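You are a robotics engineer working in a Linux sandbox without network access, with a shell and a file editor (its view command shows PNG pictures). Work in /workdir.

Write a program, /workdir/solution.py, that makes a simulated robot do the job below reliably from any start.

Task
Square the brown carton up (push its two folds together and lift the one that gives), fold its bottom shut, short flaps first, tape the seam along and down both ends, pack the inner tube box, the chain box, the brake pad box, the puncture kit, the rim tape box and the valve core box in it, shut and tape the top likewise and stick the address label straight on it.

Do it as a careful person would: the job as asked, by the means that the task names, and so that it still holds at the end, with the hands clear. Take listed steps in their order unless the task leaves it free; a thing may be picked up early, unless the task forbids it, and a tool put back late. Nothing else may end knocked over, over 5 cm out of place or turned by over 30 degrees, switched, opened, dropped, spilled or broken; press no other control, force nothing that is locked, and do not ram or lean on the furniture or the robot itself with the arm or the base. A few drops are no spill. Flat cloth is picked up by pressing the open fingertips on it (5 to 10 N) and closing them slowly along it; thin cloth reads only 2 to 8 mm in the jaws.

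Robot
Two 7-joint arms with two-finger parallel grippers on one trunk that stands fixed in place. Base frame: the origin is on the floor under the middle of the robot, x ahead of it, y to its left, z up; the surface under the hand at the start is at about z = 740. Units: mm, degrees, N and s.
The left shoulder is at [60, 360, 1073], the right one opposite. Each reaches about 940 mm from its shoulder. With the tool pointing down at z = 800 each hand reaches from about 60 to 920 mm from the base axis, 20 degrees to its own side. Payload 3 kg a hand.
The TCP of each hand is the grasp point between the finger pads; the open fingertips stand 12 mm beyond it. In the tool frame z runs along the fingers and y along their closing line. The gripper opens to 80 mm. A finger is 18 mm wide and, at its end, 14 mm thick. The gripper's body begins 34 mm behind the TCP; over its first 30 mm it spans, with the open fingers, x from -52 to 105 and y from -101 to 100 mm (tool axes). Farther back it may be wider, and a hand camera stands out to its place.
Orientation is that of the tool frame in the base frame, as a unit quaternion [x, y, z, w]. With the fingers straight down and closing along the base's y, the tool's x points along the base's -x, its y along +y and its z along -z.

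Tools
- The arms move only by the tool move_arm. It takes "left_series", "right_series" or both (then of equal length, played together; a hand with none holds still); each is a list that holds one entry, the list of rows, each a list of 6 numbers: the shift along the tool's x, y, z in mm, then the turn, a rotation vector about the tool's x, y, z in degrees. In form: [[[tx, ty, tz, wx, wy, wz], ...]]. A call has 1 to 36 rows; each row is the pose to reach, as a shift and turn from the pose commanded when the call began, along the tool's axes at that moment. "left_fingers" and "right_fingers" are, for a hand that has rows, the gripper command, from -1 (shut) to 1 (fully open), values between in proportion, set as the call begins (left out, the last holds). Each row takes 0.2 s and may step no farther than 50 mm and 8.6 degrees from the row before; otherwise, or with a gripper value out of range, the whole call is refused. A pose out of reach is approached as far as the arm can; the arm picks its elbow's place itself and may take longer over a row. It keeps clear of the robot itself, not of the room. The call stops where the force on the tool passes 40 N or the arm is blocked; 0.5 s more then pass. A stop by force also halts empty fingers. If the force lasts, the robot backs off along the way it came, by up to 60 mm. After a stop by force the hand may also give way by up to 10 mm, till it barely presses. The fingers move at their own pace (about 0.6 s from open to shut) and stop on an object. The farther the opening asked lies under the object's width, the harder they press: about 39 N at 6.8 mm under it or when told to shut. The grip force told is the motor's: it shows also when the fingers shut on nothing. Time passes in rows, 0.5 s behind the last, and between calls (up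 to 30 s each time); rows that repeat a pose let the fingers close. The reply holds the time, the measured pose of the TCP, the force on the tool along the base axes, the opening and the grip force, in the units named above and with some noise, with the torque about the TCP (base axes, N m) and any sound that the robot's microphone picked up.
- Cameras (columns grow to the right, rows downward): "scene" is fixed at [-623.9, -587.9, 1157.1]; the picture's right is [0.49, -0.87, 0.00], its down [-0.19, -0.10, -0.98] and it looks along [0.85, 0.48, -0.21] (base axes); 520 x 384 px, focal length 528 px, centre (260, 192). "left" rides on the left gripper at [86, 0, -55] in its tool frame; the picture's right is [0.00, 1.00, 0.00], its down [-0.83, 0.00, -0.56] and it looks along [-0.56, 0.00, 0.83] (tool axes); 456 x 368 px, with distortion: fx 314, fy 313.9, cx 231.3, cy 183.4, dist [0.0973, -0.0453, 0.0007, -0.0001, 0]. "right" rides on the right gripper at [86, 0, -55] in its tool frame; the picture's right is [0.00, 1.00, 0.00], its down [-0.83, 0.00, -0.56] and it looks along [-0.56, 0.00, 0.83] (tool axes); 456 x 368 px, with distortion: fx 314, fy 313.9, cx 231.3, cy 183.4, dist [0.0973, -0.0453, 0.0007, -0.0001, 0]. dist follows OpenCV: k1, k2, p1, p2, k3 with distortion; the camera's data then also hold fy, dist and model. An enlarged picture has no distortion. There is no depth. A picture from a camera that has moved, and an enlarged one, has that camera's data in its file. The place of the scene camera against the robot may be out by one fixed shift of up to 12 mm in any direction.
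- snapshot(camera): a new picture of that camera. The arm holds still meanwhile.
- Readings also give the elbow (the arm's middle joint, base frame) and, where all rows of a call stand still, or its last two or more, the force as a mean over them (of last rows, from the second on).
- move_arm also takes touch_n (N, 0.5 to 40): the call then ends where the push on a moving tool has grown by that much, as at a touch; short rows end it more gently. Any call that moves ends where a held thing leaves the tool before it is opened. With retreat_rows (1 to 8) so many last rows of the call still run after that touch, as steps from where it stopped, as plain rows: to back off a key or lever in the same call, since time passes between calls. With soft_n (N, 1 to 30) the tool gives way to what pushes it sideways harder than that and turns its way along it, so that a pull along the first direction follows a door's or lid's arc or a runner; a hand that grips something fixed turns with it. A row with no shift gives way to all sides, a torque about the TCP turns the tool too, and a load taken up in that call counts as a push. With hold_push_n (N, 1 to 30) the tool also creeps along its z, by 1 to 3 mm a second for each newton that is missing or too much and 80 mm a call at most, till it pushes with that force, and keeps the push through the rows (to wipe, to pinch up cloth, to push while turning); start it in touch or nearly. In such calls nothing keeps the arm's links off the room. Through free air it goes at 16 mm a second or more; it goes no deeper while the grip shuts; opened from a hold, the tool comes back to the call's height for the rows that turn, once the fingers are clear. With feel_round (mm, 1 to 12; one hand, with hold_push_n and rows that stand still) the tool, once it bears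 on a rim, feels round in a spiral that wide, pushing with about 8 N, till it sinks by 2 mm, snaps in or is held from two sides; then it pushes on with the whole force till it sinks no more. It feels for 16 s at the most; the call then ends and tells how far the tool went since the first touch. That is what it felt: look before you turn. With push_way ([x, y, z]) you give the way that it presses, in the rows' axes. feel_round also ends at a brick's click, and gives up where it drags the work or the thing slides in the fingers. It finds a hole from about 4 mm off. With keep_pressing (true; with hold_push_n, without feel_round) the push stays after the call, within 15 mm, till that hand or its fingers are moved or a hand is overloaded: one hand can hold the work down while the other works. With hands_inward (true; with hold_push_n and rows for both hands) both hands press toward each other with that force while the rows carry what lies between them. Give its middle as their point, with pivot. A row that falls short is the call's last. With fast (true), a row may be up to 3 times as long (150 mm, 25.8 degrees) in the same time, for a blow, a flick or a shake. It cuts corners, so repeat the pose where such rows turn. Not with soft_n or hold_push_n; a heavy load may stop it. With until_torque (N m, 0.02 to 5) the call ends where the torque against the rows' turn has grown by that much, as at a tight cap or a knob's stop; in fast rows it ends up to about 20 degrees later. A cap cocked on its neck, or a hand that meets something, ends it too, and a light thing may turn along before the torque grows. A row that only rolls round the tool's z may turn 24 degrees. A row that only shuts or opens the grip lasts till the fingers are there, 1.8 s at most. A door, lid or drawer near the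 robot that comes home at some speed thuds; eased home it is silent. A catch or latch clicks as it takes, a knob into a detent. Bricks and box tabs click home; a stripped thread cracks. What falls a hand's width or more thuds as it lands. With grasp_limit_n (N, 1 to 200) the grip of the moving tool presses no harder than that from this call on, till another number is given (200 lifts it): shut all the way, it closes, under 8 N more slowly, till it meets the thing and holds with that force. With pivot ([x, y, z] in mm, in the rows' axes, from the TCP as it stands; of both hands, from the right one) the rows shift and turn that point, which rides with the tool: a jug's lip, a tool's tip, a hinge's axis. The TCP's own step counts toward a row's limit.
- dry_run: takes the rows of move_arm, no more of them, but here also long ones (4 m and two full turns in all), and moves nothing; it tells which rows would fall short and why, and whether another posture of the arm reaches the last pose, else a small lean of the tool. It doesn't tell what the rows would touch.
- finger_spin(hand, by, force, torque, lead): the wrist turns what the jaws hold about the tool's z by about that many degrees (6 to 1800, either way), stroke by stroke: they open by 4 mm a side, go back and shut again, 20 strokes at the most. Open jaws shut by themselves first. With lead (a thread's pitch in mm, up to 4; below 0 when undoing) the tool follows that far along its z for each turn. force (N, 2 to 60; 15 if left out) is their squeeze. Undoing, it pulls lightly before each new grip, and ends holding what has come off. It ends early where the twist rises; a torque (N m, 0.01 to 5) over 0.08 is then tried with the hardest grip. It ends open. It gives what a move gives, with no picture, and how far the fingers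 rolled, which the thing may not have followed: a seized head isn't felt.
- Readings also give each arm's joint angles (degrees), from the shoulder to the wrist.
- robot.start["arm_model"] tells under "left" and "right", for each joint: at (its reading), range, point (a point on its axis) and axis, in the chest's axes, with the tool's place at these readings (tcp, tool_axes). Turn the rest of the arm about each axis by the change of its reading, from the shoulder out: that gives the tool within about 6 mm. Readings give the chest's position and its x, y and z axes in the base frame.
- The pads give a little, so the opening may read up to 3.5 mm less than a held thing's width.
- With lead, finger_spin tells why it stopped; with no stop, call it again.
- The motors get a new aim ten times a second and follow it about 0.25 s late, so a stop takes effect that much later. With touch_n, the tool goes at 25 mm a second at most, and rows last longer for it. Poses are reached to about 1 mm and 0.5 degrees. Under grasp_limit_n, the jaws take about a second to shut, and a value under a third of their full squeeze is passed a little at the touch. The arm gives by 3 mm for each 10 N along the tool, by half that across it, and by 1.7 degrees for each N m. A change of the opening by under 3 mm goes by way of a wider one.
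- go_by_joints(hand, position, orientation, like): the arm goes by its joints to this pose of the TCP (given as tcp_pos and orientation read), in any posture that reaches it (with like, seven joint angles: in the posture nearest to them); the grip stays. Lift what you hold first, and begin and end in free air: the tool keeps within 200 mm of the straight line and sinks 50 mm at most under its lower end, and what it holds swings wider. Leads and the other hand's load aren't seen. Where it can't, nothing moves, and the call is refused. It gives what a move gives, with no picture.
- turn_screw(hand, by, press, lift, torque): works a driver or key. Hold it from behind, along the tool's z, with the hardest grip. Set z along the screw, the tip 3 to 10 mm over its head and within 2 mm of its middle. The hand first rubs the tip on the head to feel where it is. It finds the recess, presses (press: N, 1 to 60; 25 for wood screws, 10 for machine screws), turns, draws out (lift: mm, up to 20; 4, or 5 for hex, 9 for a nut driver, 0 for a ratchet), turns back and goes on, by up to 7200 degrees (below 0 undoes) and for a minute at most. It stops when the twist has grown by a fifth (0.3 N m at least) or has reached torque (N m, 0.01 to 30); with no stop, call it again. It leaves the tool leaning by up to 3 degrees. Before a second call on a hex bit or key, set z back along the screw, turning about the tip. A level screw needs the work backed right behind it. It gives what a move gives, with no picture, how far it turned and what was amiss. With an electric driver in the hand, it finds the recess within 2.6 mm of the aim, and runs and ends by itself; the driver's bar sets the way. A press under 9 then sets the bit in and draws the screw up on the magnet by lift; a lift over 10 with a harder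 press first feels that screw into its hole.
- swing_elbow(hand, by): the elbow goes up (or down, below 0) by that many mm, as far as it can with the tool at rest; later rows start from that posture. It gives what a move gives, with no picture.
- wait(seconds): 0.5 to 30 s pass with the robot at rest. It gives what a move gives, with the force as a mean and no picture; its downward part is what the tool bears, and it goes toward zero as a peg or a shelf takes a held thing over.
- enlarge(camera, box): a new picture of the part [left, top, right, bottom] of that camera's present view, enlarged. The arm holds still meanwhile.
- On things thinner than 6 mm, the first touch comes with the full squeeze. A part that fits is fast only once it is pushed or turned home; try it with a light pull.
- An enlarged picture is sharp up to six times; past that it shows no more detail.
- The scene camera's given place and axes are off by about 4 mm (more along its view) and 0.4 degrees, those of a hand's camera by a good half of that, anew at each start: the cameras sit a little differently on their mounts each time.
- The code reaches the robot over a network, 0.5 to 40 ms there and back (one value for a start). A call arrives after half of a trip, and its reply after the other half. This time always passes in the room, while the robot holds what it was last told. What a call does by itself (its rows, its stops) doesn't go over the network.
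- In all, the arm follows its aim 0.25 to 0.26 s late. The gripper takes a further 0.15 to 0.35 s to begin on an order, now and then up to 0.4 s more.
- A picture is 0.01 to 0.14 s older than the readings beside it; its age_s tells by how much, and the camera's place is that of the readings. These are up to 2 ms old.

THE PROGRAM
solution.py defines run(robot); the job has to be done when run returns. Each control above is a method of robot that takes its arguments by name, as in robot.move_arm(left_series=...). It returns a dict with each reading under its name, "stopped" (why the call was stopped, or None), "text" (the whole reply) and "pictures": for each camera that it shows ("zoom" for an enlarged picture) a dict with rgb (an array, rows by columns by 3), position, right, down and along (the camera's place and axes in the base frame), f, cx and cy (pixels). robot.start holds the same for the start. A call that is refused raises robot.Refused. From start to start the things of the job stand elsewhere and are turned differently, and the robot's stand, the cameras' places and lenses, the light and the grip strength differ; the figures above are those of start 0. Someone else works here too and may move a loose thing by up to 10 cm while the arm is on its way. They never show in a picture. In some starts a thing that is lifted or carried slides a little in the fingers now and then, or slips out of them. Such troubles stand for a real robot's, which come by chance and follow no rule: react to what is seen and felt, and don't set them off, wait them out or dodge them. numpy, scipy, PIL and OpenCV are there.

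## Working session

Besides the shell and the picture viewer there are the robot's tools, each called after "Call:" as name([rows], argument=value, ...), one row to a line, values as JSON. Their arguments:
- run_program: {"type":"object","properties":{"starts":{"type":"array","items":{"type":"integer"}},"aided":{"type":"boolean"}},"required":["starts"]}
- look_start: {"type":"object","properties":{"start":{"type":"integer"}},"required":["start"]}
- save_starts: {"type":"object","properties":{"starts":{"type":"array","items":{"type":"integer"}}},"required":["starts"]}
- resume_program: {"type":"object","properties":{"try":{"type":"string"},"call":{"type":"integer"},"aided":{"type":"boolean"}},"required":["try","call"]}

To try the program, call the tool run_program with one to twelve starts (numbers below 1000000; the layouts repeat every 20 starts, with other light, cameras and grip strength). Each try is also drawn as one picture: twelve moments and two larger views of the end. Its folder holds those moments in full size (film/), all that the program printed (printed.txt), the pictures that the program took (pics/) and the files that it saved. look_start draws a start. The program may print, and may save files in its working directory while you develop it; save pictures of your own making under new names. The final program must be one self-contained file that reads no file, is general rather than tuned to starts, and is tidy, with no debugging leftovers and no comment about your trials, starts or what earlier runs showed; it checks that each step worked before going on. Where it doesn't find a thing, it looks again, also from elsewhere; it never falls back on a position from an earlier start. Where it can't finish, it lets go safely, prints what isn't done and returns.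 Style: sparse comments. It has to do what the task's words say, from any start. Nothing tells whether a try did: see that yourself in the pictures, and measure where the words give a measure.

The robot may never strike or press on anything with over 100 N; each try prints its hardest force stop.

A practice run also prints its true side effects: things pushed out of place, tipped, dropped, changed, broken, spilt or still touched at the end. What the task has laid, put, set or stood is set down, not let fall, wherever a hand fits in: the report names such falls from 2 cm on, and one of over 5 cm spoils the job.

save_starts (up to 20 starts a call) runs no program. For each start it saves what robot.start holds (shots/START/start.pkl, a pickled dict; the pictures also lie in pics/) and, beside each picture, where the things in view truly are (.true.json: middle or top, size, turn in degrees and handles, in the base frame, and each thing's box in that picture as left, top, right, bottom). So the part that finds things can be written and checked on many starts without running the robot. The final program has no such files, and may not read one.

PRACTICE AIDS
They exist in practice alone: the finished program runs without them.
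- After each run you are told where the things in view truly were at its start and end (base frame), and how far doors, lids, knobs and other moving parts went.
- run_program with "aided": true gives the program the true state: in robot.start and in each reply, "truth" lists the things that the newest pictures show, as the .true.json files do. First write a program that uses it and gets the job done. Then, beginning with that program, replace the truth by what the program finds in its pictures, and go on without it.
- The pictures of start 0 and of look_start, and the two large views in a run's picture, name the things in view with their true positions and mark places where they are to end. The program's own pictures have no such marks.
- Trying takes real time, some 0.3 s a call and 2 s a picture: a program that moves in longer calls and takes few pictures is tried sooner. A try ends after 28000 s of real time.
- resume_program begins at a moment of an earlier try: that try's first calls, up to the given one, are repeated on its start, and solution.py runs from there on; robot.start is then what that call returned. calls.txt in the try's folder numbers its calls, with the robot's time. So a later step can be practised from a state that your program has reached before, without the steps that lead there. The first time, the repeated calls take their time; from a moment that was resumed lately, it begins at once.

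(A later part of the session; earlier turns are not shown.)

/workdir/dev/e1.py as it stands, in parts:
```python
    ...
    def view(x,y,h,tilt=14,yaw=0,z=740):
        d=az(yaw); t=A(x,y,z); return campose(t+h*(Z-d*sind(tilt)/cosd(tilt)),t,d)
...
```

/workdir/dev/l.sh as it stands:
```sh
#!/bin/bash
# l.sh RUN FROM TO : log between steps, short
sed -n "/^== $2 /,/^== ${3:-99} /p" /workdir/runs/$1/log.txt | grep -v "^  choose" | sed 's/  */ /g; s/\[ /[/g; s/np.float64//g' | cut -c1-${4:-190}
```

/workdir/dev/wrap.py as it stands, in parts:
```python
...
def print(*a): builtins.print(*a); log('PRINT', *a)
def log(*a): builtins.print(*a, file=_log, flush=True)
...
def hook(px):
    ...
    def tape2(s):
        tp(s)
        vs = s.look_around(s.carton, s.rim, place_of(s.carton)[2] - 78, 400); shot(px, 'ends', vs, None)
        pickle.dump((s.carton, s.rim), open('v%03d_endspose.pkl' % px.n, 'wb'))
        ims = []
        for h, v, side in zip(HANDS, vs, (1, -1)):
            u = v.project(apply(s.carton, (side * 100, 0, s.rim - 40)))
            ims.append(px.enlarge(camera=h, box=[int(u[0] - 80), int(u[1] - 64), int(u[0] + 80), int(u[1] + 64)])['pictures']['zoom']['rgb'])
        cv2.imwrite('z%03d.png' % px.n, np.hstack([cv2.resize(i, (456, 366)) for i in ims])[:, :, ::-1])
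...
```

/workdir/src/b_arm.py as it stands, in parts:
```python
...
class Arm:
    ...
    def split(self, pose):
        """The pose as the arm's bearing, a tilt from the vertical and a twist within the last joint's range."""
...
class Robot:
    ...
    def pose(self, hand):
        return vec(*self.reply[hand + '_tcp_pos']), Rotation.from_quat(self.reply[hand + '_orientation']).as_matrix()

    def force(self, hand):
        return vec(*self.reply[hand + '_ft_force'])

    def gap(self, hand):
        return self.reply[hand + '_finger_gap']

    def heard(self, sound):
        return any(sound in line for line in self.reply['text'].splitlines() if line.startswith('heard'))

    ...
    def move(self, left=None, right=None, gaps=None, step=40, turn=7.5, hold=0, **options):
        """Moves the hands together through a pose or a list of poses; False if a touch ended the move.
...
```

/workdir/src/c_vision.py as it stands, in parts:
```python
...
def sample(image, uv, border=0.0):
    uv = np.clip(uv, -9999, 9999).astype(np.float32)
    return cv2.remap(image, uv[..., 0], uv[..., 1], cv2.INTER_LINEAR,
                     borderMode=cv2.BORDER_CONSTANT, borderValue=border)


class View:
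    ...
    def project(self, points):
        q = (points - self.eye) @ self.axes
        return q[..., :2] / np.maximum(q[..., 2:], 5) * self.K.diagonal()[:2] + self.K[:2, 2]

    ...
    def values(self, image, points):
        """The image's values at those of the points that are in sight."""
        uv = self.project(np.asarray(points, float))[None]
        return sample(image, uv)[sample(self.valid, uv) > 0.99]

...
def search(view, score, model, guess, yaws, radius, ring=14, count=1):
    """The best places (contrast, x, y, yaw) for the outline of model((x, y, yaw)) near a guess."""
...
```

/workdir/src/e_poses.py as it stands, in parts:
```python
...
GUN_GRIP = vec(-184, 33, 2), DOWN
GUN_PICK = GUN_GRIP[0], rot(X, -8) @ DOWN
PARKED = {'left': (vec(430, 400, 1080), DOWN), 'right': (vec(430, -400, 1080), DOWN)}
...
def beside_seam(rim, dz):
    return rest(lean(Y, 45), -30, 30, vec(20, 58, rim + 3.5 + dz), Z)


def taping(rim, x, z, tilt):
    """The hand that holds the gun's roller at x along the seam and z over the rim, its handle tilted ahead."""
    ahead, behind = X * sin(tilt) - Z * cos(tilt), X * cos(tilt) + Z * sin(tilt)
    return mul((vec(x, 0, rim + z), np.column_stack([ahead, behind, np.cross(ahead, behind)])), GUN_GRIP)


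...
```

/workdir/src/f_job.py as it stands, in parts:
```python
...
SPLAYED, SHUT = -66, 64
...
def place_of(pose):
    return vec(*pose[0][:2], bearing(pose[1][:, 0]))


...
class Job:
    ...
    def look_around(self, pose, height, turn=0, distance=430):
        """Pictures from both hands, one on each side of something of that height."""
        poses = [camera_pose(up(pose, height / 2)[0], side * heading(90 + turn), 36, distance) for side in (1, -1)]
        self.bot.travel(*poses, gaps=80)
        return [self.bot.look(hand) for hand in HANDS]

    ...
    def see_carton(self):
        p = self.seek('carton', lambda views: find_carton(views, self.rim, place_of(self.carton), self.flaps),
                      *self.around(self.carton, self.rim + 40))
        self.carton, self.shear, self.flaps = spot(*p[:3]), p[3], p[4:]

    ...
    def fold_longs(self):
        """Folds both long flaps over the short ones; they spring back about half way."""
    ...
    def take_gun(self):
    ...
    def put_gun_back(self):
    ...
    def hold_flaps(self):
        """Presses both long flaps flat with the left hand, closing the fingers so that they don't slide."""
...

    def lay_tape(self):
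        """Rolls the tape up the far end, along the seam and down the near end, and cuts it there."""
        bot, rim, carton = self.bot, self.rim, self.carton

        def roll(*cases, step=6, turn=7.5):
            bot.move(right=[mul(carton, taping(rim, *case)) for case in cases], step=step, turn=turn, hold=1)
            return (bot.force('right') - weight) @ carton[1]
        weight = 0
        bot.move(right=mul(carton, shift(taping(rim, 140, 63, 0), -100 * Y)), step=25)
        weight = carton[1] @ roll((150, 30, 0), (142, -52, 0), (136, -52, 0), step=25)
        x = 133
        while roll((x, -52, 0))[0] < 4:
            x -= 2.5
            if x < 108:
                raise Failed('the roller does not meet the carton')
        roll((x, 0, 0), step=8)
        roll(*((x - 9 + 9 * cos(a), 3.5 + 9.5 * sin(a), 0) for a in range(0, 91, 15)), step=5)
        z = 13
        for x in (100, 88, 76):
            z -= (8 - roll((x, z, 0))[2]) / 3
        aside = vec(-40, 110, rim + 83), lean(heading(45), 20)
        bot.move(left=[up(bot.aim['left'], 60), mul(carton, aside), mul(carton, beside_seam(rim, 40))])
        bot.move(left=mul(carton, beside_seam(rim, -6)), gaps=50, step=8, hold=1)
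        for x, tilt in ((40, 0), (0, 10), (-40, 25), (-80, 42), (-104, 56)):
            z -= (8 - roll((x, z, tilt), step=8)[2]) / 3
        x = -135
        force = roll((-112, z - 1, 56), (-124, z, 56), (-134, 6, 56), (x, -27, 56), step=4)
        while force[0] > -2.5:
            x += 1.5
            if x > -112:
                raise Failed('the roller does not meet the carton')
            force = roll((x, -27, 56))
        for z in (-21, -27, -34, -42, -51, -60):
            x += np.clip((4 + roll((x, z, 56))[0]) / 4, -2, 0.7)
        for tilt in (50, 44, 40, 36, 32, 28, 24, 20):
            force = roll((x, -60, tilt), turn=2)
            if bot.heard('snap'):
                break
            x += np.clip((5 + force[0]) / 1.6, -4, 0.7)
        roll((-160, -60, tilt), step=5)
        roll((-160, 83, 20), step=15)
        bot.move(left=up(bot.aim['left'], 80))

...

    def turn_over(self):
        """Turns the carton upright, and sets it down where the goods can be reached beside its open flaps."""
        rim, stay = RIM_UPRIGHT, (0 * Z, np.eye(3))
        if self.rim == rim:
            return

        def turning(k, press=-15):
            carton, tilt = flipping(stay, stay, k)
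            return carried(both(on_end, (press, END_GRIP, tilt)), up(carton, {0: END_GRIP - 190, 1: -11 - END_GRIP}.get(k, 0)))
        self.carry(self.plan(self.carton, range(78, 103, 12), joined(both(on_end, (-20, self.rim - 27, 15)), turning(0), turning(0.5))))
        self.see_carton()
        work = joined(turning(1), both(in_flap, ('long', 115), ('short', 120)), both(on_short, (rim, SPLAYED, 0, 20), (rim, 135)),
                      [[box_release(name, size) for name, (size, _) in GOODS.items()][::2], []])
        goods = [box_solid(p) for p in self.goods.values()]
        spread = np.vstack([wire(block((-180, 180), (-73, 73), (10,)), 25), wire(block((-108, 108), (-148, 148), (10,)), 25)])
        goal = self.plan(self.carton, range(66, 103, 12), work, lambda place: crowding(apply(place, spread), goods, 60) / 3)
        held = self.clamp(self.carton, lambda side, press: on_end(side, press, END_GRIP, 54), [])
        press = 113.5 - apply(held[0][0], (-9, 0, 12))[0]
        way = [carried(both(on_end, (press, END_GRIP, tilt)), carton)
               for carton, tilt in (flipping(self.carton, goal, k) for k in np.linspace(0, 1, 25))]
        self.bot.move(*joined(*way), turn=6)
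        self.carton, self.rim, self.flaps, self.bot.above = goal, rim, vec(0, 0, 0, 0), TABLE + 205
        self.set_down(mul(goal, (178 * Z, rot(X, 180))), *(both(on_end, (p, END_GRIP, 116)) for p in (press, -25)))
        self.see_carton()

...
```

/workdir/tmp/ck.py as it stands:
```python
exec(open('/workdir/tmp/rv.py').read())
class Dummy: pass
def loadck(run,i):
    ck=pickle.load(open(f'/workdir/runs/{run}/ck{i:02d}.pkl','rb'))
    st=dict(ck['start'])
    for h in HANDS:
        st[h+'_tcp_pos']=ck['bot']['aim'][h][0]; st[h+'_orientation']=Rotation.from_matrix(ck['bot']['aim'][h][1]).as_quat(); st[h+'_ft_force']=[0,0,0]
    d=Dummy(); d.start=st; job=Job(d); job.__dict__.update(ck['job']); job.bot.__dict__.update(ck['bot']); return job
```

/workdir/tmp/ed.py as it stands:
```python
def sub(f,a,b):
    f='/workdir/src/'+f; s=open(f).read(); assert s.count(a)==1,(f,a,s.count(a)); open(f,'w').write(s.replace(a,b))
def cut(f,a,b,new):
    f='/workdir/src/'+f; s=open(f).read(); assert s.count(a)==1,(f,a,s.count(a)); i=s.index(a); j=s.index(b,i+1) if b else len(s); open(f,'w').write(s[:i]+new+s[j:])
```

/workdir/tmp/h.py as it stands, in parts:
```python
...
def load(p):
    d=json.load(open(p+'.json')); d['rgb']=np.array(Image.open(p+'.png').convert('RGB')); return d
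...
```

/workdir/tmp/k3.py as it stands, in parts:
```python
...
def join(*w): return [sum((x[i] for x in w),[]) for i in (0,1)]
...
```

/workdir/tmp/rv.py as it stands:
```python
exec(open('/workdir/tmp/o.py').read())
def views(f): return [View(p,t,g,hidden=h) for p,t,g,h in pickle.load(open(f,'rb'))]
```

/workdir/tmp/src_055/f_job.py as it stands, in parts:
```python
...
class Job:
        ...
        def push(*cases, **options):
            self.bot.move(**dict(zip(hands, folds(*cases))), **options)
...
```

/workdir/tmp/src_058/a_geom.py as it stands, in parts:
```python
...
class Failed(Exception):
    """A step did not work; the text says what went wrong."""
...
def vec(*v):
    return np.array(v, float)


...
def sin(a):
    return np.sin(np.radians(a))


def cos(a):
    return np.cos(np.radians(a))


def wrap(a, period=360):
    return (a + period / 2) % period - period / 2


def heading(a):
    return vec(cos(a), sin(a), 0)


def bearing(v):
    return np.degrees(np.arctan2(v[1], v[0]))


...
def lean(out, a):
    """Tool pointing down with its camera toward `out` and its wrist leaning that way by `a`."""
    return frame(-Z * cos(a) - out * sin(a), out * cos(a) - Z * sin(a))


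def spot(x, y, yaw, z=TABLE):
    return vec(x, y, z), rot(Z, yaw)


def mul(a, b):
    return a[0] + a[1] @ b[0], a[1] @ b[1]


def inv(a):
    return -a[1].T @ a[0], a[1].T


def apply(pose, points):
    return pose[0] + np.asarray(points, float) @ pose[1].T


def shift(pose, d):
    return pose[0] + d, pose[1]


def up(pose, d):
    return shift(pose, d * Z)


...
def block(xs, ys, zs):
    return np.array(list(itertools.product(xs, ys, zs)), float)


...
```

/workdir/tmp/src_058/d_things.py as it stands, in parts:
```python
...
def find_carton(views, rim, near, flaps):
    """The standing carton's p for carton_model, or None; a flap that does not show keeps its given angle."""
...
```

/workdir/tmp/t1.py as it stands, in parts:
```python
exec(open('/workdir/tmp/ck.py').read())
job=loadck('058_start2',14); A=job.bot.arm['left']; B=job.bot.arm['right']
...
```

View /workdir/tmp/m.png

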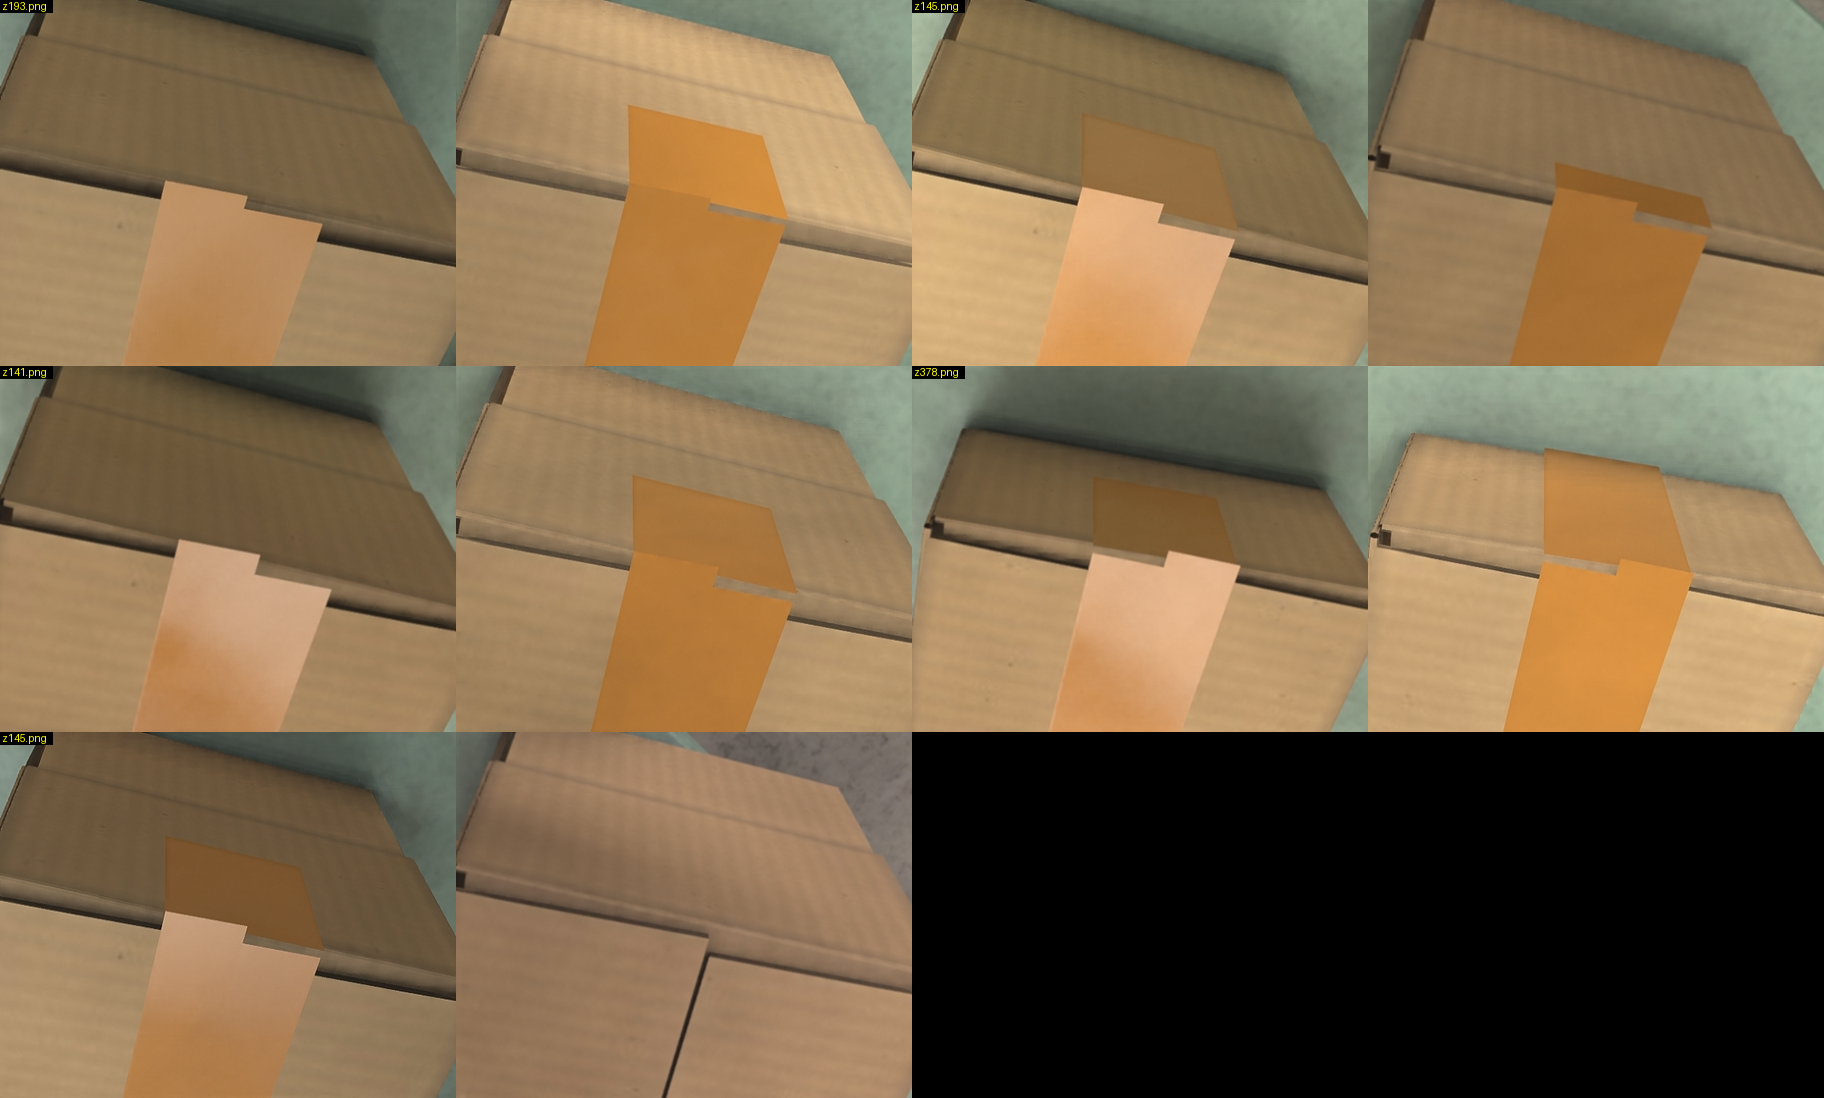

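```bash
cd /workdir && cat > dev/t.py <<'E'
"""t.py RUN STEP [nth]: right-hand log in the carton's frame, as roller x, z and force"""
import sys,re
exec(open('/workdir/tmp/ck.py').read())
run,step=sys.argv[1],int(sys.argv[2]); L=open(f'/workdir/runs/{run}/log.txt').read().split('\n')
on=False; out=[]; c=None
for l in L:
    if l.startswith('=='): on=int(l.split()[1])==step
    m=re.search(r'find_carton\s+\[([^\]]*)\]',l)
    if m:
        p=[float(x) for x in m[1].split()]; c=spot(*p[:3])
        last=l[l.index('err'):][:90]
        if on: out.append('\nCARTON '+last+'\n')
    if l.startswith('==') and on: out.append(last+'\n')
    if not on: continue
    m=re.search(r'(\d+) move \d+s r \[([^\]]*)\] F\[([^\]]*)\] g(\d+)(?: T\[([^\]]*)\])?',l)
    if m:
        p=apply(inv(c),[float(x) for x in m[2].split()]); F=vec(*[float(x) for x in m[3].split()])@c[1]
        if abs(p[1])<40: out.append('%s(%.0f,%.0f) F%.1f,%.1f g%s T%s |'%(m[1],p[0],p[2],F[0],F[2]+4.3,m[4],(m[5] or '- - -').split()[2]))
    if 'SOUND' in l: out.append(l.split('heard:')[1][:-2].upper()+' |')
    if 'PRINT' in l: out.append(l[:90])
print(run,step,' '.join(out),'\n')
E
for a in "059_start0 6" "059_start4 6" "059_start3 6" "059_start4 19" "059_start6 6"; do python3 dev/t.py $a; done
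```

```text
059_start0 6 err [3.0 1.5] -0.2 | C[441.0, 109.0, 866.0] y-149.0 t90 bbf=45.9 bw=91.6 fbf=44.3 lbf=87.9
 PRINT tape the bottom: stopped in row 2 (right hand): the held thing left the tool; the co 
CARTON err [2.9 1.1] -0.2 | C[441.0, 109.0, 866.0] y-149.0 t90 bbf=45.9 btf=1.1 bw=91.6 fbf=44.3 
 142(168,310) F-0.5,-0.2 g22 T7 | 143(165,310) F-0.3,1.0 g22 T9 | 144(163,311) F-0.3,0.4 g22 T8 | 145(159,311) F1.4,0.4 g22 T5 | 146(158,310) F1.8,0.0 g22 T-23 | 147(156,311) F3.6,0.8 g22 T-53 | 148(156,363) F3.3,1.2 g22 T-45 | 149(146,377) F3.1,2.7 g22 T-40 | 150(133,379) F1.1,7.4 g22 T18 | 151(120,379) F1.1,8.1 g22 T18 | 152(109,379) F1.1,9.4 g22 T19 | 155(72,379) F0.6,7.8 g22 T15 | 156(-2,382) F-0.5,7.2 g22 T22 | 157(-88,375) F0.8,8.4 g22 T-34 | 158(-179,351) F-0.4,6.9 g22 T-43 | 159(-239,323) F0.7,2.9 g22 T-10 | 160(-270,282) F0.2,-0.4 g22 T29 | 161(-269,282) F0.4,-0.5 g22 T27 | 162(-268,282) F0.3,-0.5 g22 T29 | 163(-265,282) F-0.3,0.4 g22 T29 | 164(-264,282) F-1.3,-0.2 g22 T28 | 165(-263,281) F-2.3,0.1 g22 T64 | 166(-262,281) F-4.6,1.2 g22 T61 | 167(-262,288) F-2.7,0.7 g22 T60 | 168(-262,282) F-2.5,1.0 g22 T59 | 169(-262,274) F-3.8,1.2 g22 T59 | 170(-262,266) F-3.3,0.6 g22 T65 | 171(-261,257) F-3.8,1.3 g22 T61 | 172(-260,248) F-4.2,1.6 g22 T70 | 173(-245,262) F-3.9,0.2 g22 T86 | 174(-229,274) F-4.0,1.8 g22 T83 | 175(-218,280) F-5.0,0.5 g22 T71 |  SNAP | 176(-254,280) F-0.6,0.6 g22 T26 | 177(-192,446) F-0.1,-0.4 g22 T15 | 
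CARTON err [3.4 2.7] 0.2 | C[442.0, 110.0, 866.0] y-148.0 t90 bbf=90.1 bw=91.7 fbf=90.2 lbf=89.9 
 

059_start4 6 err [5.8 1.2] 0.2 | C[430.0, 218.0, 866.0] y-160.0 t90 bbf=44.4 bw=92.4 fbf=44.8 lbf=88.5 
 89(168,308) F-0.1,0.6 g22 T9 | 90(165,308) F0.7,-0.5 g22 T7 | 91(163,307) F0.6,0.4 g22 T11 | 92(161,308) F-0.1,0.2 g22 T6 | 93(158,308) F2.5,0.5 g22 T-29 | 94(157,307) F3.9,0.2 g22 T-51 | 95(157,358) F3.4,-0.9 g22 T-31 | 96(148,374) F3.7,4.4 g22 T-46 | 97(133,376) F1.0,8.1 g22 T17 | 98(120,376) F1.6,9.7 g22 T16 | 99(108,376) F1.4,10.4 g22 T20 | 102(74,376) F0.2,10.2 g22 T23 | 103(-1,379) F1.0,9.1 g22 T7 | 104(-88,372) F-0.0,6.8 g22 T-8 | 105(-180,350) F0.4,4.7 g22 T-29 | 106(-238,320) F-1.3,5.1 g22 T-32 | 107(-269,279) F0.1,0.3 g22 T26 | 108(-268,279) F0.3,0.0 g22 T26 | 109(-266,278) F0.7,1.0 g22 T30 | 110(-265,278) F-0.1,-0.4 g22 T29 | 111(-264,278) F-0.5,-0.4 g22 T27 | 112(-263,279) F-0.6,0.3 g22 T29 | 113(-262,280) F-1.3,0.1 g22 T36 | 114(-260,279) F-3.2,0.2 g22 T64 | 115(-261,285) F-1.5,-0.2 g22 T54 | 116(-261,281) F-2.5,0.6 g22 T57 | 117(-260,272) F-3.9,0.5 g22 T64 | 118(-259,264) F-4.1,1.0 g22 T77 | 119(-260,256) F-2.1,0.4 g22 T50 | 120(-260,246) F-2.9,1.0 g22 T55 | 121(-245,259) F-1.8,0.5 g22 T65 | 122(-228,270) F-4.1,0.4 g22 T78 | 123(-217,278) F-6.9,2.7 g22 T71 |  SNAP | 124(-254,277) F0.4,-0.2 g22 T24 | 125(-191,443) F-0.0,0.3 g22 T15 | 
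CARTON err [5.9 -0.8] -0.1 | C[430.0, 217.0, 866.0] y-159.0 t90 bbf=90.1 bw=92.6 fbf=90.3 lbf=90 
 

059_start3 6 err [3.8 3.0] -0.5 | C[482.0, 160.0, 866.0] y-156.0 t90 bbf=42.9 bw=92.5 fbf=45.9 lbf=89.9
 93(174,308) F0.6,-0.5 g22 T10 | 94(170,309) F-0.1,-0.2 g22 T10 | 95(167,309) F-0.3,0.8 g22 T8 | 96(164,309) F0.3,-0.3 g22 T8 | 97(162,309) F-0.1,-0.3 g22 T6 | 98(159,310) F0.1,0.2 g22 T-7 | 99(158,310) F3.3,0.3 g22 T-54 | 100(157,310) F4.7,0.1 g22 T-71 | 101(157,362) F5.2,-0.2 g22 T-71 | 102(145,377) F0.2,5.5 g22 T20 | 103(137,377) F1.4,7.4 g22 T17 | 104(126,377) F0.5,8.7 g22 T24 | 105(113,377) F1.4,8.6 g22 T22 | 108(76,377) F-0.2,4.0 g22 T22 | 109(4,380) F1.2,9.6 g22 T3 | 110(-85,374) F0.6,5.8 g22 T-22 | 111(-175,352) F-0.3,3.5 g22 T-5 | 112(-234,321) F-0.1,4.9 g22 T-38 | 113(-269,287) F-13.6,18.4 g23 T-98 | 114(-268,291) F-5.6,8.8 g23 T-39 | 115(-269,287) F-14.2,18.7 g23 T-95 | 116(-268,275) F0.9,-0.5 g22 T28 | 117(-267,267) F-1.1,0.6 g22 T30 | 118(-267,258) F0.1,0.4 g22 T29 | 119(-265,250) F0.4,0.0 g22 T31 | 120(-251,262) F-0.2,0.5 g22 T30 | 121(-235,274) F-0.5,-1.0 g22 T29 | 122(-222,280) F0.6,0.4 g22 T27 | 123(-211,287) F0.7,0.9 g22 T23 | 124(-199,294) F-2.0,2.0 g22 T37 | 125(-188,299) F-12.6,10.9 g22 T89 | 126(-180,305) F-14.9,12.9 g22 T97 | 127(-171,308) F-15.4,18.6 g22 T95 | 128(-188,302) F-0.6,0.2 g22 T15 | 129(-188,445) F0.0,-0.1 g22 T17 |  SNAP | 
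CARTON err [6.6 2.8] 1.3 | C[483.0, 163.0, 866.0] y-156.0 t90 bbf=90.2 bw=92.5 fbf=90.3 lbf=90 lw
 

059_start4 19 err [4.6 -0.4] -0.2 | C[507.0, 53.0, 792.0] y-158.0 t90 btf=33.8 bw=92.4 ftf=43.1 ltf=88.5
 326(170,234) F-0.2,0.0 g22 T10 | 327(167,234) F-0.6,-0.4 g22 T7 | 328(166,234) F0.2,0.5 g22 T10 | 329(162,233) F0.1,0.3 g22 T10 | 330(160,234) F0.2,0.2 g22 T1 | 331(158,234) F1.9,-0.5 g22 T-29 | 332(155,233) F4.5,1.6 g22 T-64 | 333(156,285) F3.6,-0.2 g22 T-60 |  SNAP, RIP | 334(148,300) F4.6,5.5 g22 T-61 | 335(135,301) F1.2,8.6 g22 T19 | 336(122,302) F1.3,8.1 g22 T23 | 337(109,302) F0.7,8.5 g22 T21 | 340(74,302) F0.2,10.3 g22 T21 | 341(-0,305) F1.1,9.3 g22 T-2 | 342(-87,298) F0.6,4.6 g22 T-15 | 343(-179,274) F0.5,7.5 g22 T-58 | 344(-237,245) F-0.3,5.0 g22 T-40 | 345(-269,204) F-0.3,1.1 g22 T27 | 346(-267,204) F0.6,0.5 g22 T32 | 347(-265,203) F0.6,0.2 g22 T29 | 348(-264,203) F0.8,-0.4 g22 T29 | 349(-263,204) F0.0,0.7 g22 T28 | 350(-262,204) F-0.8,0.7 g22 T31 | 351(-260,204) F-3.2,1.6 g22 T57 | 352(-260,210) F-2.0,-0.4 g22 T66 | 353(-260,205) F-3.6,1.4 g22 T59 | 354(-260,199) F-4.1,0.9 g22 T73 | 355(-260,190) F-4.3,1.7 g22 T67 | 356(-259,181) F-6.3,2.3 g22 T77 |  SNAP, RIP | 357(-259,172) F-5.0,0.4 g22 T69 | 358(-245,185) F-2.3,0.2 g22 T61 | 359(-229,195) F-2.5,1.1 g22 T69 | 360(-219,203) F-7.7,4.2 g22 T70 |  SNAP | 361(-253,202) F-0.5,-0.2 g22 T22 | 362(-191,369) F-0.4,0.4 g22 T20 | 
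CARTON err [5.1 2.0] -0.3 | C[507.0, 52.0, 792.0] y-158.0 t90 btf=90.2 bw=92.4 ftf=90.2 ltf=89.9 
 

059_start6 6 err [2.5 2.0] 1.1 | C[489.0, 18.0, 866.0] y-150.0 t90 bbf=43.4 bw=91.1 fbf=43.5 lbf=87.4 l
 91(170,308) F-0.1,0.7 g22 T7 | 92(167,309) F0.2,0.4 g22 T7 | 93(164,308) F0.7,0.6 g22 T9 | 94(162,309) F0.5,-0.9 g22 T10 | 95(160,308) F0.4,0.1 g22 T11 | 96(158,309) F1.4,0.2 g22 T-21 | 97(156,308) F2.7,0.0 g22 T-47 | 98(154,309) F4.5,-0.3 g22 T-74 | 99(152,361) F3.3,0.0 g22 T-68 | 100(144,375) F5.0,3.5 g22 T-75 | 101(136,376) F5.6,5.1 g23 T-90 | 102(124,376) F6.0,8.4 g24 T-103 | 103(111,377) F6.5,10.2 g25 T- | 106(74,372) F-0.5,0.6 g22 T7 | 107(3,375) F4.7,5.5 g24 T-94 | 108(-87,367) F0.2,5.8 g25 T- | 109(-177,344) F-1.4,5.0 g24 T-29 | 110(-236,313) F0.1,4.1 g24 T-29 | 111(-267,282) F-0.9,9.2 g27 T- | 112(-266,282) F-0.9,9.2 g27 T- | 113(-263,282) F-1.4,9.6 g27 T- | 114(-263,282) F-0.7,10.1 g27 T- | 115(-262,282) F-1.0,9.6 g27 T- | 116(-261,281) F-1.4,10.2 g27 T- | 117(-259,282) F-0.3,9.9 g27 T- | 118(-258,281) F-1.6,9.7 g28 T- | 119(-256,282) F-0.9,9.3 g28 T- | 120(-255,281) F-0.6,9.2 g28 T- | 121(-254,281) F-0.7,10.4 g28 T- | 122(-253,282) F-0.1,9.3 g28 T- | 123(-251,281) F-0.8,9.5 g28 T- | 124(-249,281) F-1.4,9.2 g28 T- | 125(-248,281) F-0.1,9.1 g28 T- | 126(-247,282) F-0.5,8.8 g28 T- | PRINT tape the bottom: the roller does not meet the carton  RIP, SNAP | 
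CARTON err [4.6 2.5] -0.8 | C[410.0, -27.0, 866.0] y-149.0 t90 bbf=90.3 bw=92.3 fbf=90.3 lbf=90 l
 
CARTON err [2.5 2.7] -0.6 | C[410.0, -27.0, 866.0] y-149.0 t90 bbf=90.3 bw=92.3 fbf=90.3 lbf=90 l
 
```

```bash
cd /workdir && dev/l.sh 059_start0 6 7 150 | sed -n 1,32p; dev/l.sh 059_start6 14 15 150; python3 dev/t.py 058_start8 19 | grep -o "[0-9]*(15[0-9],2[0-9][0-9]) [^|]*|[^|]*|[^|]*|" | cut -c1-150
```

```text
== 6 tape the bottom (call 107, 171s)
 108 move 176s r [447 -212 1040] F[0.3 -0.6 -0.2] g50 
 110 move 177s r [449 -211 882] F[-0.5 0.1 -0.2] g50 
 111 find_gun [631.4 -250.8 -2.7] err [-1.2 -0.3] 0.3 0.2s
 112 move 178s r [448 -210 818] F[0.1 0.1 -0.2] g50 
 113 move 180s r [448 -211 772] F[0.8 0.7 1.3] g50 
 114 move 182s r [449 -209 774] F[-0.4 0. 5.2] g22 T[-32 -2 -7] 
 115 move 183s r [448 -210 832] F[0.2 0.3 0.4] g0 
 116 move 184s l [473 208 1145] F[-2. -4. 0.5] g80 [8, -22, 10, 130, 6, 71, -75] r [448 -212 848] F[-1.3 -1.6 0.3] g0 [63, 7, -40, 151, -6, 27, 32] st
PRINT tape the bottom: stopped in row 2 (right hand): the held thing left the tool; the commanded pose is now the measured one
 117 move 187s l [474 210 1163] F[-0.8 0.3 -0.5] g80 r [448 -207 1059] F[-0.1 -0.2 0.3] g0 
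 118 move 191s l [478 207 1146] F[-0.7 -0.3 0.6] g80 r [477 -123 1143] F[-0.9 -0.2 -1.5] g80 
 120 find_carton [478.3 40.6 30.8 2.2 92.8 88. 46.9 47.4] err [2.9 1.1] -0.2 | C[441.0, 109.0, 866.0] y-149.0 t90 bbf=45.9 btf=1.1 bw=91.6 fbf=44.3 lb
 121 move 195s r [448 -212 1041] F[-0.6 -0.4 0.2] g50 
 123 move 197s r [451 -214 881] F[-0.5 1. 0.8] g50 
 124 find_gun [621.1 -267.3 -3.7] err [-1.5 -1.3] 0.3 0.2s
 126 move 198s r [439 -221 883] F[-0.5 0.6 -0.3] g50 
 127 find_gun [620.6 -267.7 -3.8] err [-1.9 -1.5] 0.2 0.2s
 128 move 199s r [439 -223 817] F[0.7 -0.3 -0.5] g50 
 129 move 201s r [438 -223 772] F[0.1 -0.2 0. ] g50 
 130 move 203s r [439 -222 774] F[-0.6 3. 5.3] g22 T[-35 2 -11] 
 131 move 204s r [436 -222 833] F[-0.3 1. -4.5] g22 T[8 28 -5] 
 132 move 206s r [436 -221 1077] F[-0.2 -0.2 -5.1] g22 T[7 30 -6] 
 133 move 209s l [426 10 1032] F[0. -0.6 -0.1] g80 
 134 move 209s l [428 9 1012] F[0.3 0. -1. ] g80 
 135 move 210s l [428 8 969] F[-0.1 0.1 1. ] g80 
 136 move 212s l [428 9 962] F[0.3 -0.4 1.9] g68 
 137 move 213s l [428 9 955] F[0.7 -0.5 4.7] g57 
 138 move 214s l [429 9 945] F[-0.7 -1.1 5.1] g49 
 139 move 215s l [429 9 935] F[1.2 0.3 9.4] g43 
 140 move 216s l [429 9 931] F[-0.2 0. 10.9] g43 
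 141 move 220s r [679 40 1165] F[-0.6 -0.3 -4.1] g22 T[-2 1 8] 
== 14 pack the chain box (call 253, 421s)
 254 move 424s l [434 352 956] F[-0.3 0. 0.5] g71 
 256 move 426s l [433 352 809] F[0.3 0.8 -0.3] g71 
 257 find_box chain box [432.4 352.6 154.2 95. 55. 28. ] err [1.4 0.6] 0.2 0.1s
 258 move 427s l [433 353 813] F[0.7 0.6 0. ] g71 
 259 move 428s l [432 353 769] F[-1. 0.5 0.1] g71 
 260 move 430s l [433 353 769] F[0. 0.3 0.6] g55 
 261 move 432s l [435 304 959] F[0.8 -2.1 0.6] g0 [4, -17, 4, 155, 0, 46, -17] r [429 -402 1082] F[0.9 -2.3 -0.6] g80 [-24, -34, 17, 148, 10, 65, -15]
PRINT pack the chain box: stopped in row 7 (left hand): the held thing left the tool; the commanded pose is now the measured one
 262 move 433s l [436 305 985] F[0.4 0.2 0. ] g0 r [428 -400 1102] F[-0.5 0.7 0. ] g80 
 263 move 437s l [459 66 1106] F[1.4 0.3 -0.7] g80 r [458 -264 1107] F[0. 0.7 0.3] g80 
 265 find_carton [456.2 -98.5 74.4 -1.7 -72.4 -70.2 -60.3 -61.1] err [4.9 -1.5] 0.4 | C[530.0, -114.0, 792.0] y-106.0 t90 btf=-60.4 bw=92 ftf=-60.7 lt
 266 move 441s r [432 -400 1077] F[0.2 -0.3 -0.3] g80 
 267 move 444s l [436 304 957] F[-0.9 0.4 0. ] g70 
 269 move 445s l [435 304 918] F[-0.1 0.4 0.2] g70 
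 270 find_box chain box [436.4 355.7 152.2 95. 55. 28. ] err [1.4 0.7] 0.2 0.4s
 271 move 446s l [438 356 957] F[0.1 0.9 -0.2] g70 
 273 move 447s l [439 356 918] F[0.4 0.4 0.2] g70 
 274 find_box chain box [436.4 354.8 152.3 95. 55. 28. ] err [1.4 -0.2] 0.3 0.4s
 275 move 449s l [435 353 812] F[-0.3 -0.5 0.3] g70 
 276 move 450s l [436 355 767] F[-0.2 -0.1 0.5] g70 
 277 move 452s l [436 355 767] F[0.8 1. 0.6] g55 
 278 move 456s l [459 -97 957] F[0. 0.4 -3.2] g55 
 280 move 458s l [458 -96 842] F[0.3 -0.1 -2.8] g55 
 281 move 460s l [459 -97 812] F[1.4 0. -2.4] g55 [30, 35, 19, 111, -14, 39, 42] r [431 -400 1078] F[0.6 -0.6 -0.3] g80 [-24, -32, 16, 148, 10, 64, -1
 282 move 462s l [459 -96 812] F[-0.6 0.6 0.3] g63 
 283 move 463s l [457 -95 923] F[0.1 0.2 0.1] g63 
== 15 look at the carton (call 283, 463s)
329(158,234) F0.7,0.3 g22 T-9 | 330(156,234) F2.5,-0.2 g22 T-51 | 331(154,235) F4.7,0.0 g22 T-78 |
332(154,286) F3.7,0.5 g22 T-64 |  SNAP, RIP | 333(145,300) F1.9,3.5 g22 T-14 |
402(158,234) F2.3,0.1 g22 T-33 | 403(156,233) F3.2,-0.2 g22 T-60 | 404(154,233) F5.2,-0.2 g22 T-94 |
405(154,284) F5.3,-0.4 g22 T-96 |  SNAP, RIP | 406(145,300) F3.6,3.3 g22 T-51 |
474(159,234) F3.0,0.7 g22 T-32 | 475(159,285) F0.9,-0.1 g22 T-24 | 476(150,300) F1.0,0.6 g22 T-8 |
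545(157,236) F2.1,1.0 g22 T-41 | 546(155,235) F5.2,-0.6 g22 T-79 | 547(155,287) F5.0,-0.9 g22 T-90 |
```

```bash
cd /workdir && cat > tmp/t2.py <<'E'
exec(open('/workdir/tmp/ck.py').read())
import glob,sys
rows=[]
for f in sorted(sum([glob.glob(f'/workdir/runs/{r}*/v*_ends.pkl') for r in sys.argv[1:]],[])):
    vs=views(f); c,rim=pickle.load(open(f.replace('ends','endspose'),'rb'))
    p=find_carton(vs,rim,place_of(c),vec(90,90,90,90)); 
    print(f[14:],place_of(c),p)
    c=spot(*p[:3]); sh=p[3]
    s=np.arange(-213,214.); y=np.arange(-78,79.)
    S,Yy=np.meshgrid(s,y)
    P=np.dstack([np.clip(S,-113.5,113.5)+Yy*sin(sh),Yy,rim+3.5*(abs(S)<110)-np.maximum(abs(S)-113.5,0)])
    ims=[]
    for v in vs:
        uv=v.project(apply(c,P)); im=sample(v.rgb,uv).copy()
        for d in (10,20,30,40,50,60):
            for sg in (1,-1): im[:6+6*(d==50),int(213+sg*(113.5+d))]=(255,0,255)
        b=sample(v.blue-v.red,uv); ims+= [im,np.repeat(np.clip((b+1.5)*200,0,255).astype(np.uint8)[...,None],3,2)]
    rows.append(np.hstack(ims))
cv2.imwrite('/workdir/tmp/m.png',np.vstack(rows)[:,:,::-1])
E
python3 tmp/t2.py 059
```

```text
059_start0/v191_ends.pkl [481.5  41.   32.2] [480.6  41.3  32.3   3.7  90.   90.   88.9  89.4]
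059_start3/v143_ends.pkl [511.1  88.3  25.3] [508.5  89.3  23.9   4.9  90.   90.   86.7  88.2]
059_start4/v139_ends.pkl [451.6 144.   20.9] [452.6 146.   20.6   3.7  89.3  89.8  91.5  89.4]
059_start4/v376_ends.pkl [473.2 123.3  21.7] [474.8 122.6  21.   -3.1  81.2  90.2  85.9  87.4]
059_start6/v143_ends.pkl [448.  -96.8  30.4] [445.8 -96.4  30.2   2.4  91.   90.8  94.8  92.4]
```

View /workdir/tmp/m.png

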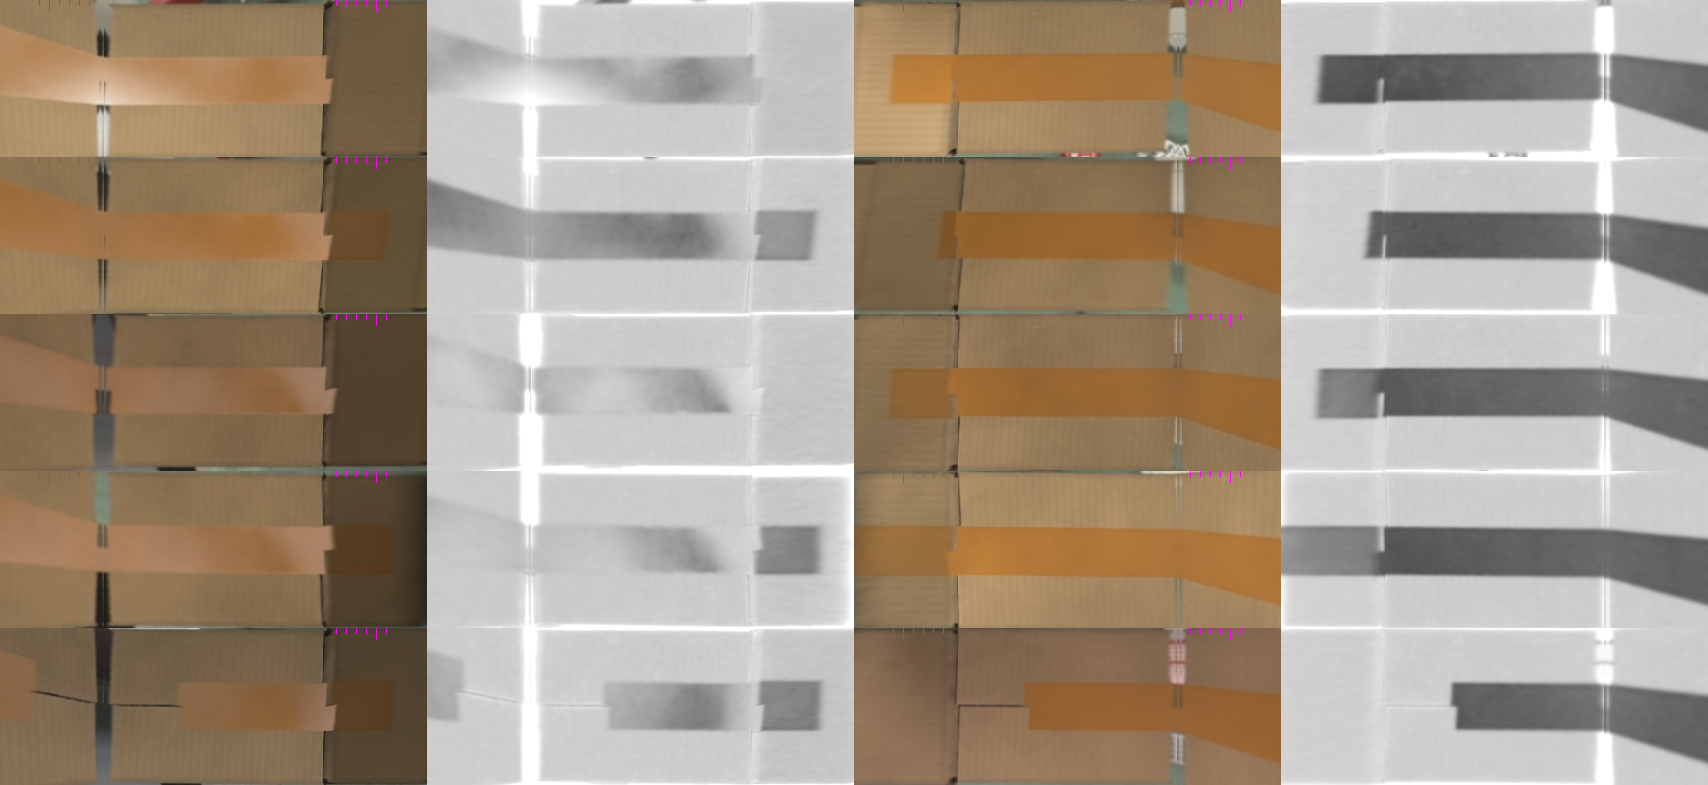

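```bash
cd /workdir && python3 - <<'E'
exec(open('tmp/ed.py').read())
# --- roller
open('src/e_poses.py','a').write('''

class Roller:
    """Guides the tape gun's roller over the carton by feel. Places and forces are (x, z), as in `taping`."""

    def __init__(self, bot, carton, rim):
        self.bot, self.carton, self.rim = bot, carton, rim
        self.at, self.tilt, self.push, self.normal = vec(0, 0), 0, vec(0, 0), 0

    def go(self, x, z, tilt, step=6, turn=7.5):
        bot, self.at, self.tilt = self.bot, vec(x, z), tilt
        bot.move(right=mul(self.carton, taping(self.rim, x, z, tilt)), step=step, turn=turn, hold=1)
        axes = mul(bot.pose('right'), inv(GUN_GRIP))[1]
        ahead = (bot.force('right') + GUN_WEIGHT) @ axes[:, 0]
        # Across the handle, the torque tells the force better than the force reading does.
        torque = 1000 * vec(*bot.reply['right_torque']) + np.cross(axes @ GUN_MIDDLE, GUN_WEIGHT)
        behind = (GUN_GRIP[0][1] * ahead - torque @ axes[:, 2]) / GUN_GRIP[0][0]
        self.push = (axes @ (ahead, behind, 0) @ self.carton[1])[::2]

    def advance(self, length, want, tilt=None, **pace):
        """One step along the surface, pressing more or less so that the push nears `want`."""
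        out = vec(cos(self.normal), sin(self.normal))
        give = 0.3 + cos(self.normal - self.tilt) ** 2
        at = self.at + length * vec(-out[1], out[0]) + np.clip((self.push @ out - want) * give, -3, 6) * out
        self.go(*at, self.tilt if tilt is None else tilt, **pace)

    def follow(self, normals, length, want, until):
        """Rolls on over a surface whose normal lies between the two angles."""
        for _ in range(32):
            if until(*self.at):
                return
            turn = wrap(bearing(self.push) + 8 - self.normal) if np.linalg.norm(self.push) > 1.5 else 30
            self.normal = np.clip(self.normal + np.clip(turn, -40, 30), *normals)
            self.advance(length, want)
            if self.bot.gap('right') > 28:
                break
        raise Failed('the roller does not follow the carton')
''')
sub('e_poses.py','GUN_PICK =','GUN_WEIGHT, GUN_MIDDLE = 4.2 * Z, vec(68, 19, 0)\nGUN_PICK =')
cut('f_job.py','    def lay_tape(self):','    def turn_over(','''    def lay_tape(self):
        """Rolls the tape up the far end, along the seam and down the near end, and cuts it there."""
        bot, rim, carton = self.bot, self.rim, self.carton
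        roller = Roller(bot, carton, rim)
        bot.move(right=[mul(carton, shift(taping(rim, 140, 63, 0), -100 * Y)), mul(carton, taping(rim, 150, 30, 0))], step=25)
        roller.go(142, -43, 0, step=25)
        roller.go(134, -43, 0)
        # The tape's end sticks from about 4 N on, and little more than 5 N would turn the handle in the fingers.
        roller.follow((0, 0), 0, 5, lambda x, z: roller.push[0] > 4.3)
        roller.follow((0, 0), 9, 4.5, lambda x, z: z > -18)
        roller.follow((0, 90), 4, 4.5, lambda x, z: x < 102)
        roller.follow((90, 90), 9, 8, lambda x, z: x < 80)
        aside = vec(-40, 110, rim + 83), lean(heading(45), 20)
        bot.move(left=[up(bot.aim['left'], 60), mul(carton, aside), mul(carton, beside_seam(rim, 40))])
        bot.move(left=mul(carton, beside_seam(rim, -7)), gaps=50, step=8, hold=1)
        for x, tilt in ((40, 0), (0, 10), (-35, 25), (-65, 42), (-90, 56)):
            roller.advance(roller.at[0] - x, 8, tilt, step=8)
        roller.advance(5, 6)
        top = roller.at[1]
        roller.follow((90, 180), 5, 5, lambda x, z: z < top - 28)
        roller.follow((180, 180), 8, 4.5, lambda x, z: z < top - 68)
        for tilt in range(48, 19, -4):
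            roller.advance(0, 5, tilt, turn=2)
            if bot.heard('snap') or np.linalg.norm(roller.push) > 13:
                break
        roller.go(*roller.at - (25, 0), roller.tilt, step=5)
        roller.go(-165, 83, 20, step=15)
        bot.move(left=up(bot.aim['left'], 80))

    def tape(self):
        """Tapes the seam; a strip that turns out incomplete gets another one over it."""
        if min(self.flaps[2:]) < 33:
            self.fold_longs()
        if min(self.flaps[2:]) < SHUT or not self.is_taped():
            self.take_gun()
            self.hold_flaps()
            self.lay_tape()
            self.flaps[:] = 90
            self.put_gun_back()
            self.see_carton()
            if min(self.flaps[2:]) < SHUT or not self.is_taped():
                raise Failed('the tape does not run along the seam and down both ends')
        self.put_gun_back()

    def is_taped(self):
        views = self.look_around(self.carton, self.rim, place_of(self.carton)[2] - 78, 400)
        return tape_contrast(views, self.carton, self.rim) > 0.1

''')
open('src/d_things.py','a').write('''

def tape_contrast(views, carton, rim):
    """How much more orange than the card the middle is, at the worst place on the seam and the two ends."""
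    def contrast(view, xs, zs):
        parts = [view.values(view.red - view.blue, apply(carton, block(xs, ys, zs)))
                 for ys in ((7, 10), (-7, -10), (-50, -42, 42, 50))]
        plus, minus, card = (np.median(part) if len(part) else np.inf for part in parts)
        return min(plus, minus) - card if max(plus, minus) < np.inf else 0
    tops = [max(contrast(view, (x - 4, x, x + 4), (rim + 3.5,)) for view in views) for x in range(-90, 91, 30)]
    ends = [contrast(view, (side * 113.5,), rim - vec(30, 33, 36)) for view, side in zip(views, (1, -1))]
    return min(tops + ends)
''')
E
cat > tmp/t3.py <<'E'
exec(open('/workdir/tmp/ck.py').read())
import glob,sys
for f in sorted(sum([glob.glob(f'/workdir/runs/{r}*/v*_ends.pkl') for r in sys.argv[1:]],[])):
    vs=views(f); c,rim=pickle.load(open(f.replace('ends','endspose'),'rb'))
    src=open('/workdir/src/d_things.py').read(); src=src[src.index('def tape_contrast'):].replace('return min(tops + ends)','return np.round(tops + ends,2).tolist()'); exec(src)
    print(f[14:],tape_contrast(vs,c,rim))
E
python3 tmp/t3.py 059
```

```text
059_start0/v191_ends.pkl [0.550000011920929, 0.550000011920929, 0.5600000023841858, 0.5, 0.4699999988079071, 0.4399999976158142, 0.4300000071525574, -0.009999999776482582, 0.5799999833106995]
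059_start3/v143_ends.pkl [0.5699999928474426, 0.5699999928474426, 0.5699999928474426, 0.5600000023841858, 0.5199999809265137, 0.5099999904632568, 0.4699999988079071, 0.25999999046325684, -0.0]
059_start4/v139_ends.pkl [0.5699999928474426, 0.5400000214576721, 0.5199999809265137, 0.5299999713897705, 0.5, 0.5, 0.4699999988079071, -0.0, 0.3799999952316284]
059_start4/v376_ends.pkl [0.5899999737739563, 0.5699999928474426, 0.5600000023841858, 0.550000011920929, 0.5299999713897705, 0.5299999713897705, 0.5099999904632568, 0.3199999928474426, 0.3799999952316284]
059_start6/v143_ends.pkl [-0.009999999776482582, -0.009999999776482582, 0.5400000214576721, 0.5400000214576721, 0.5199999809265137, 0.5, 0.4699999988079071, 0.3199999928474426, -0.0]
```

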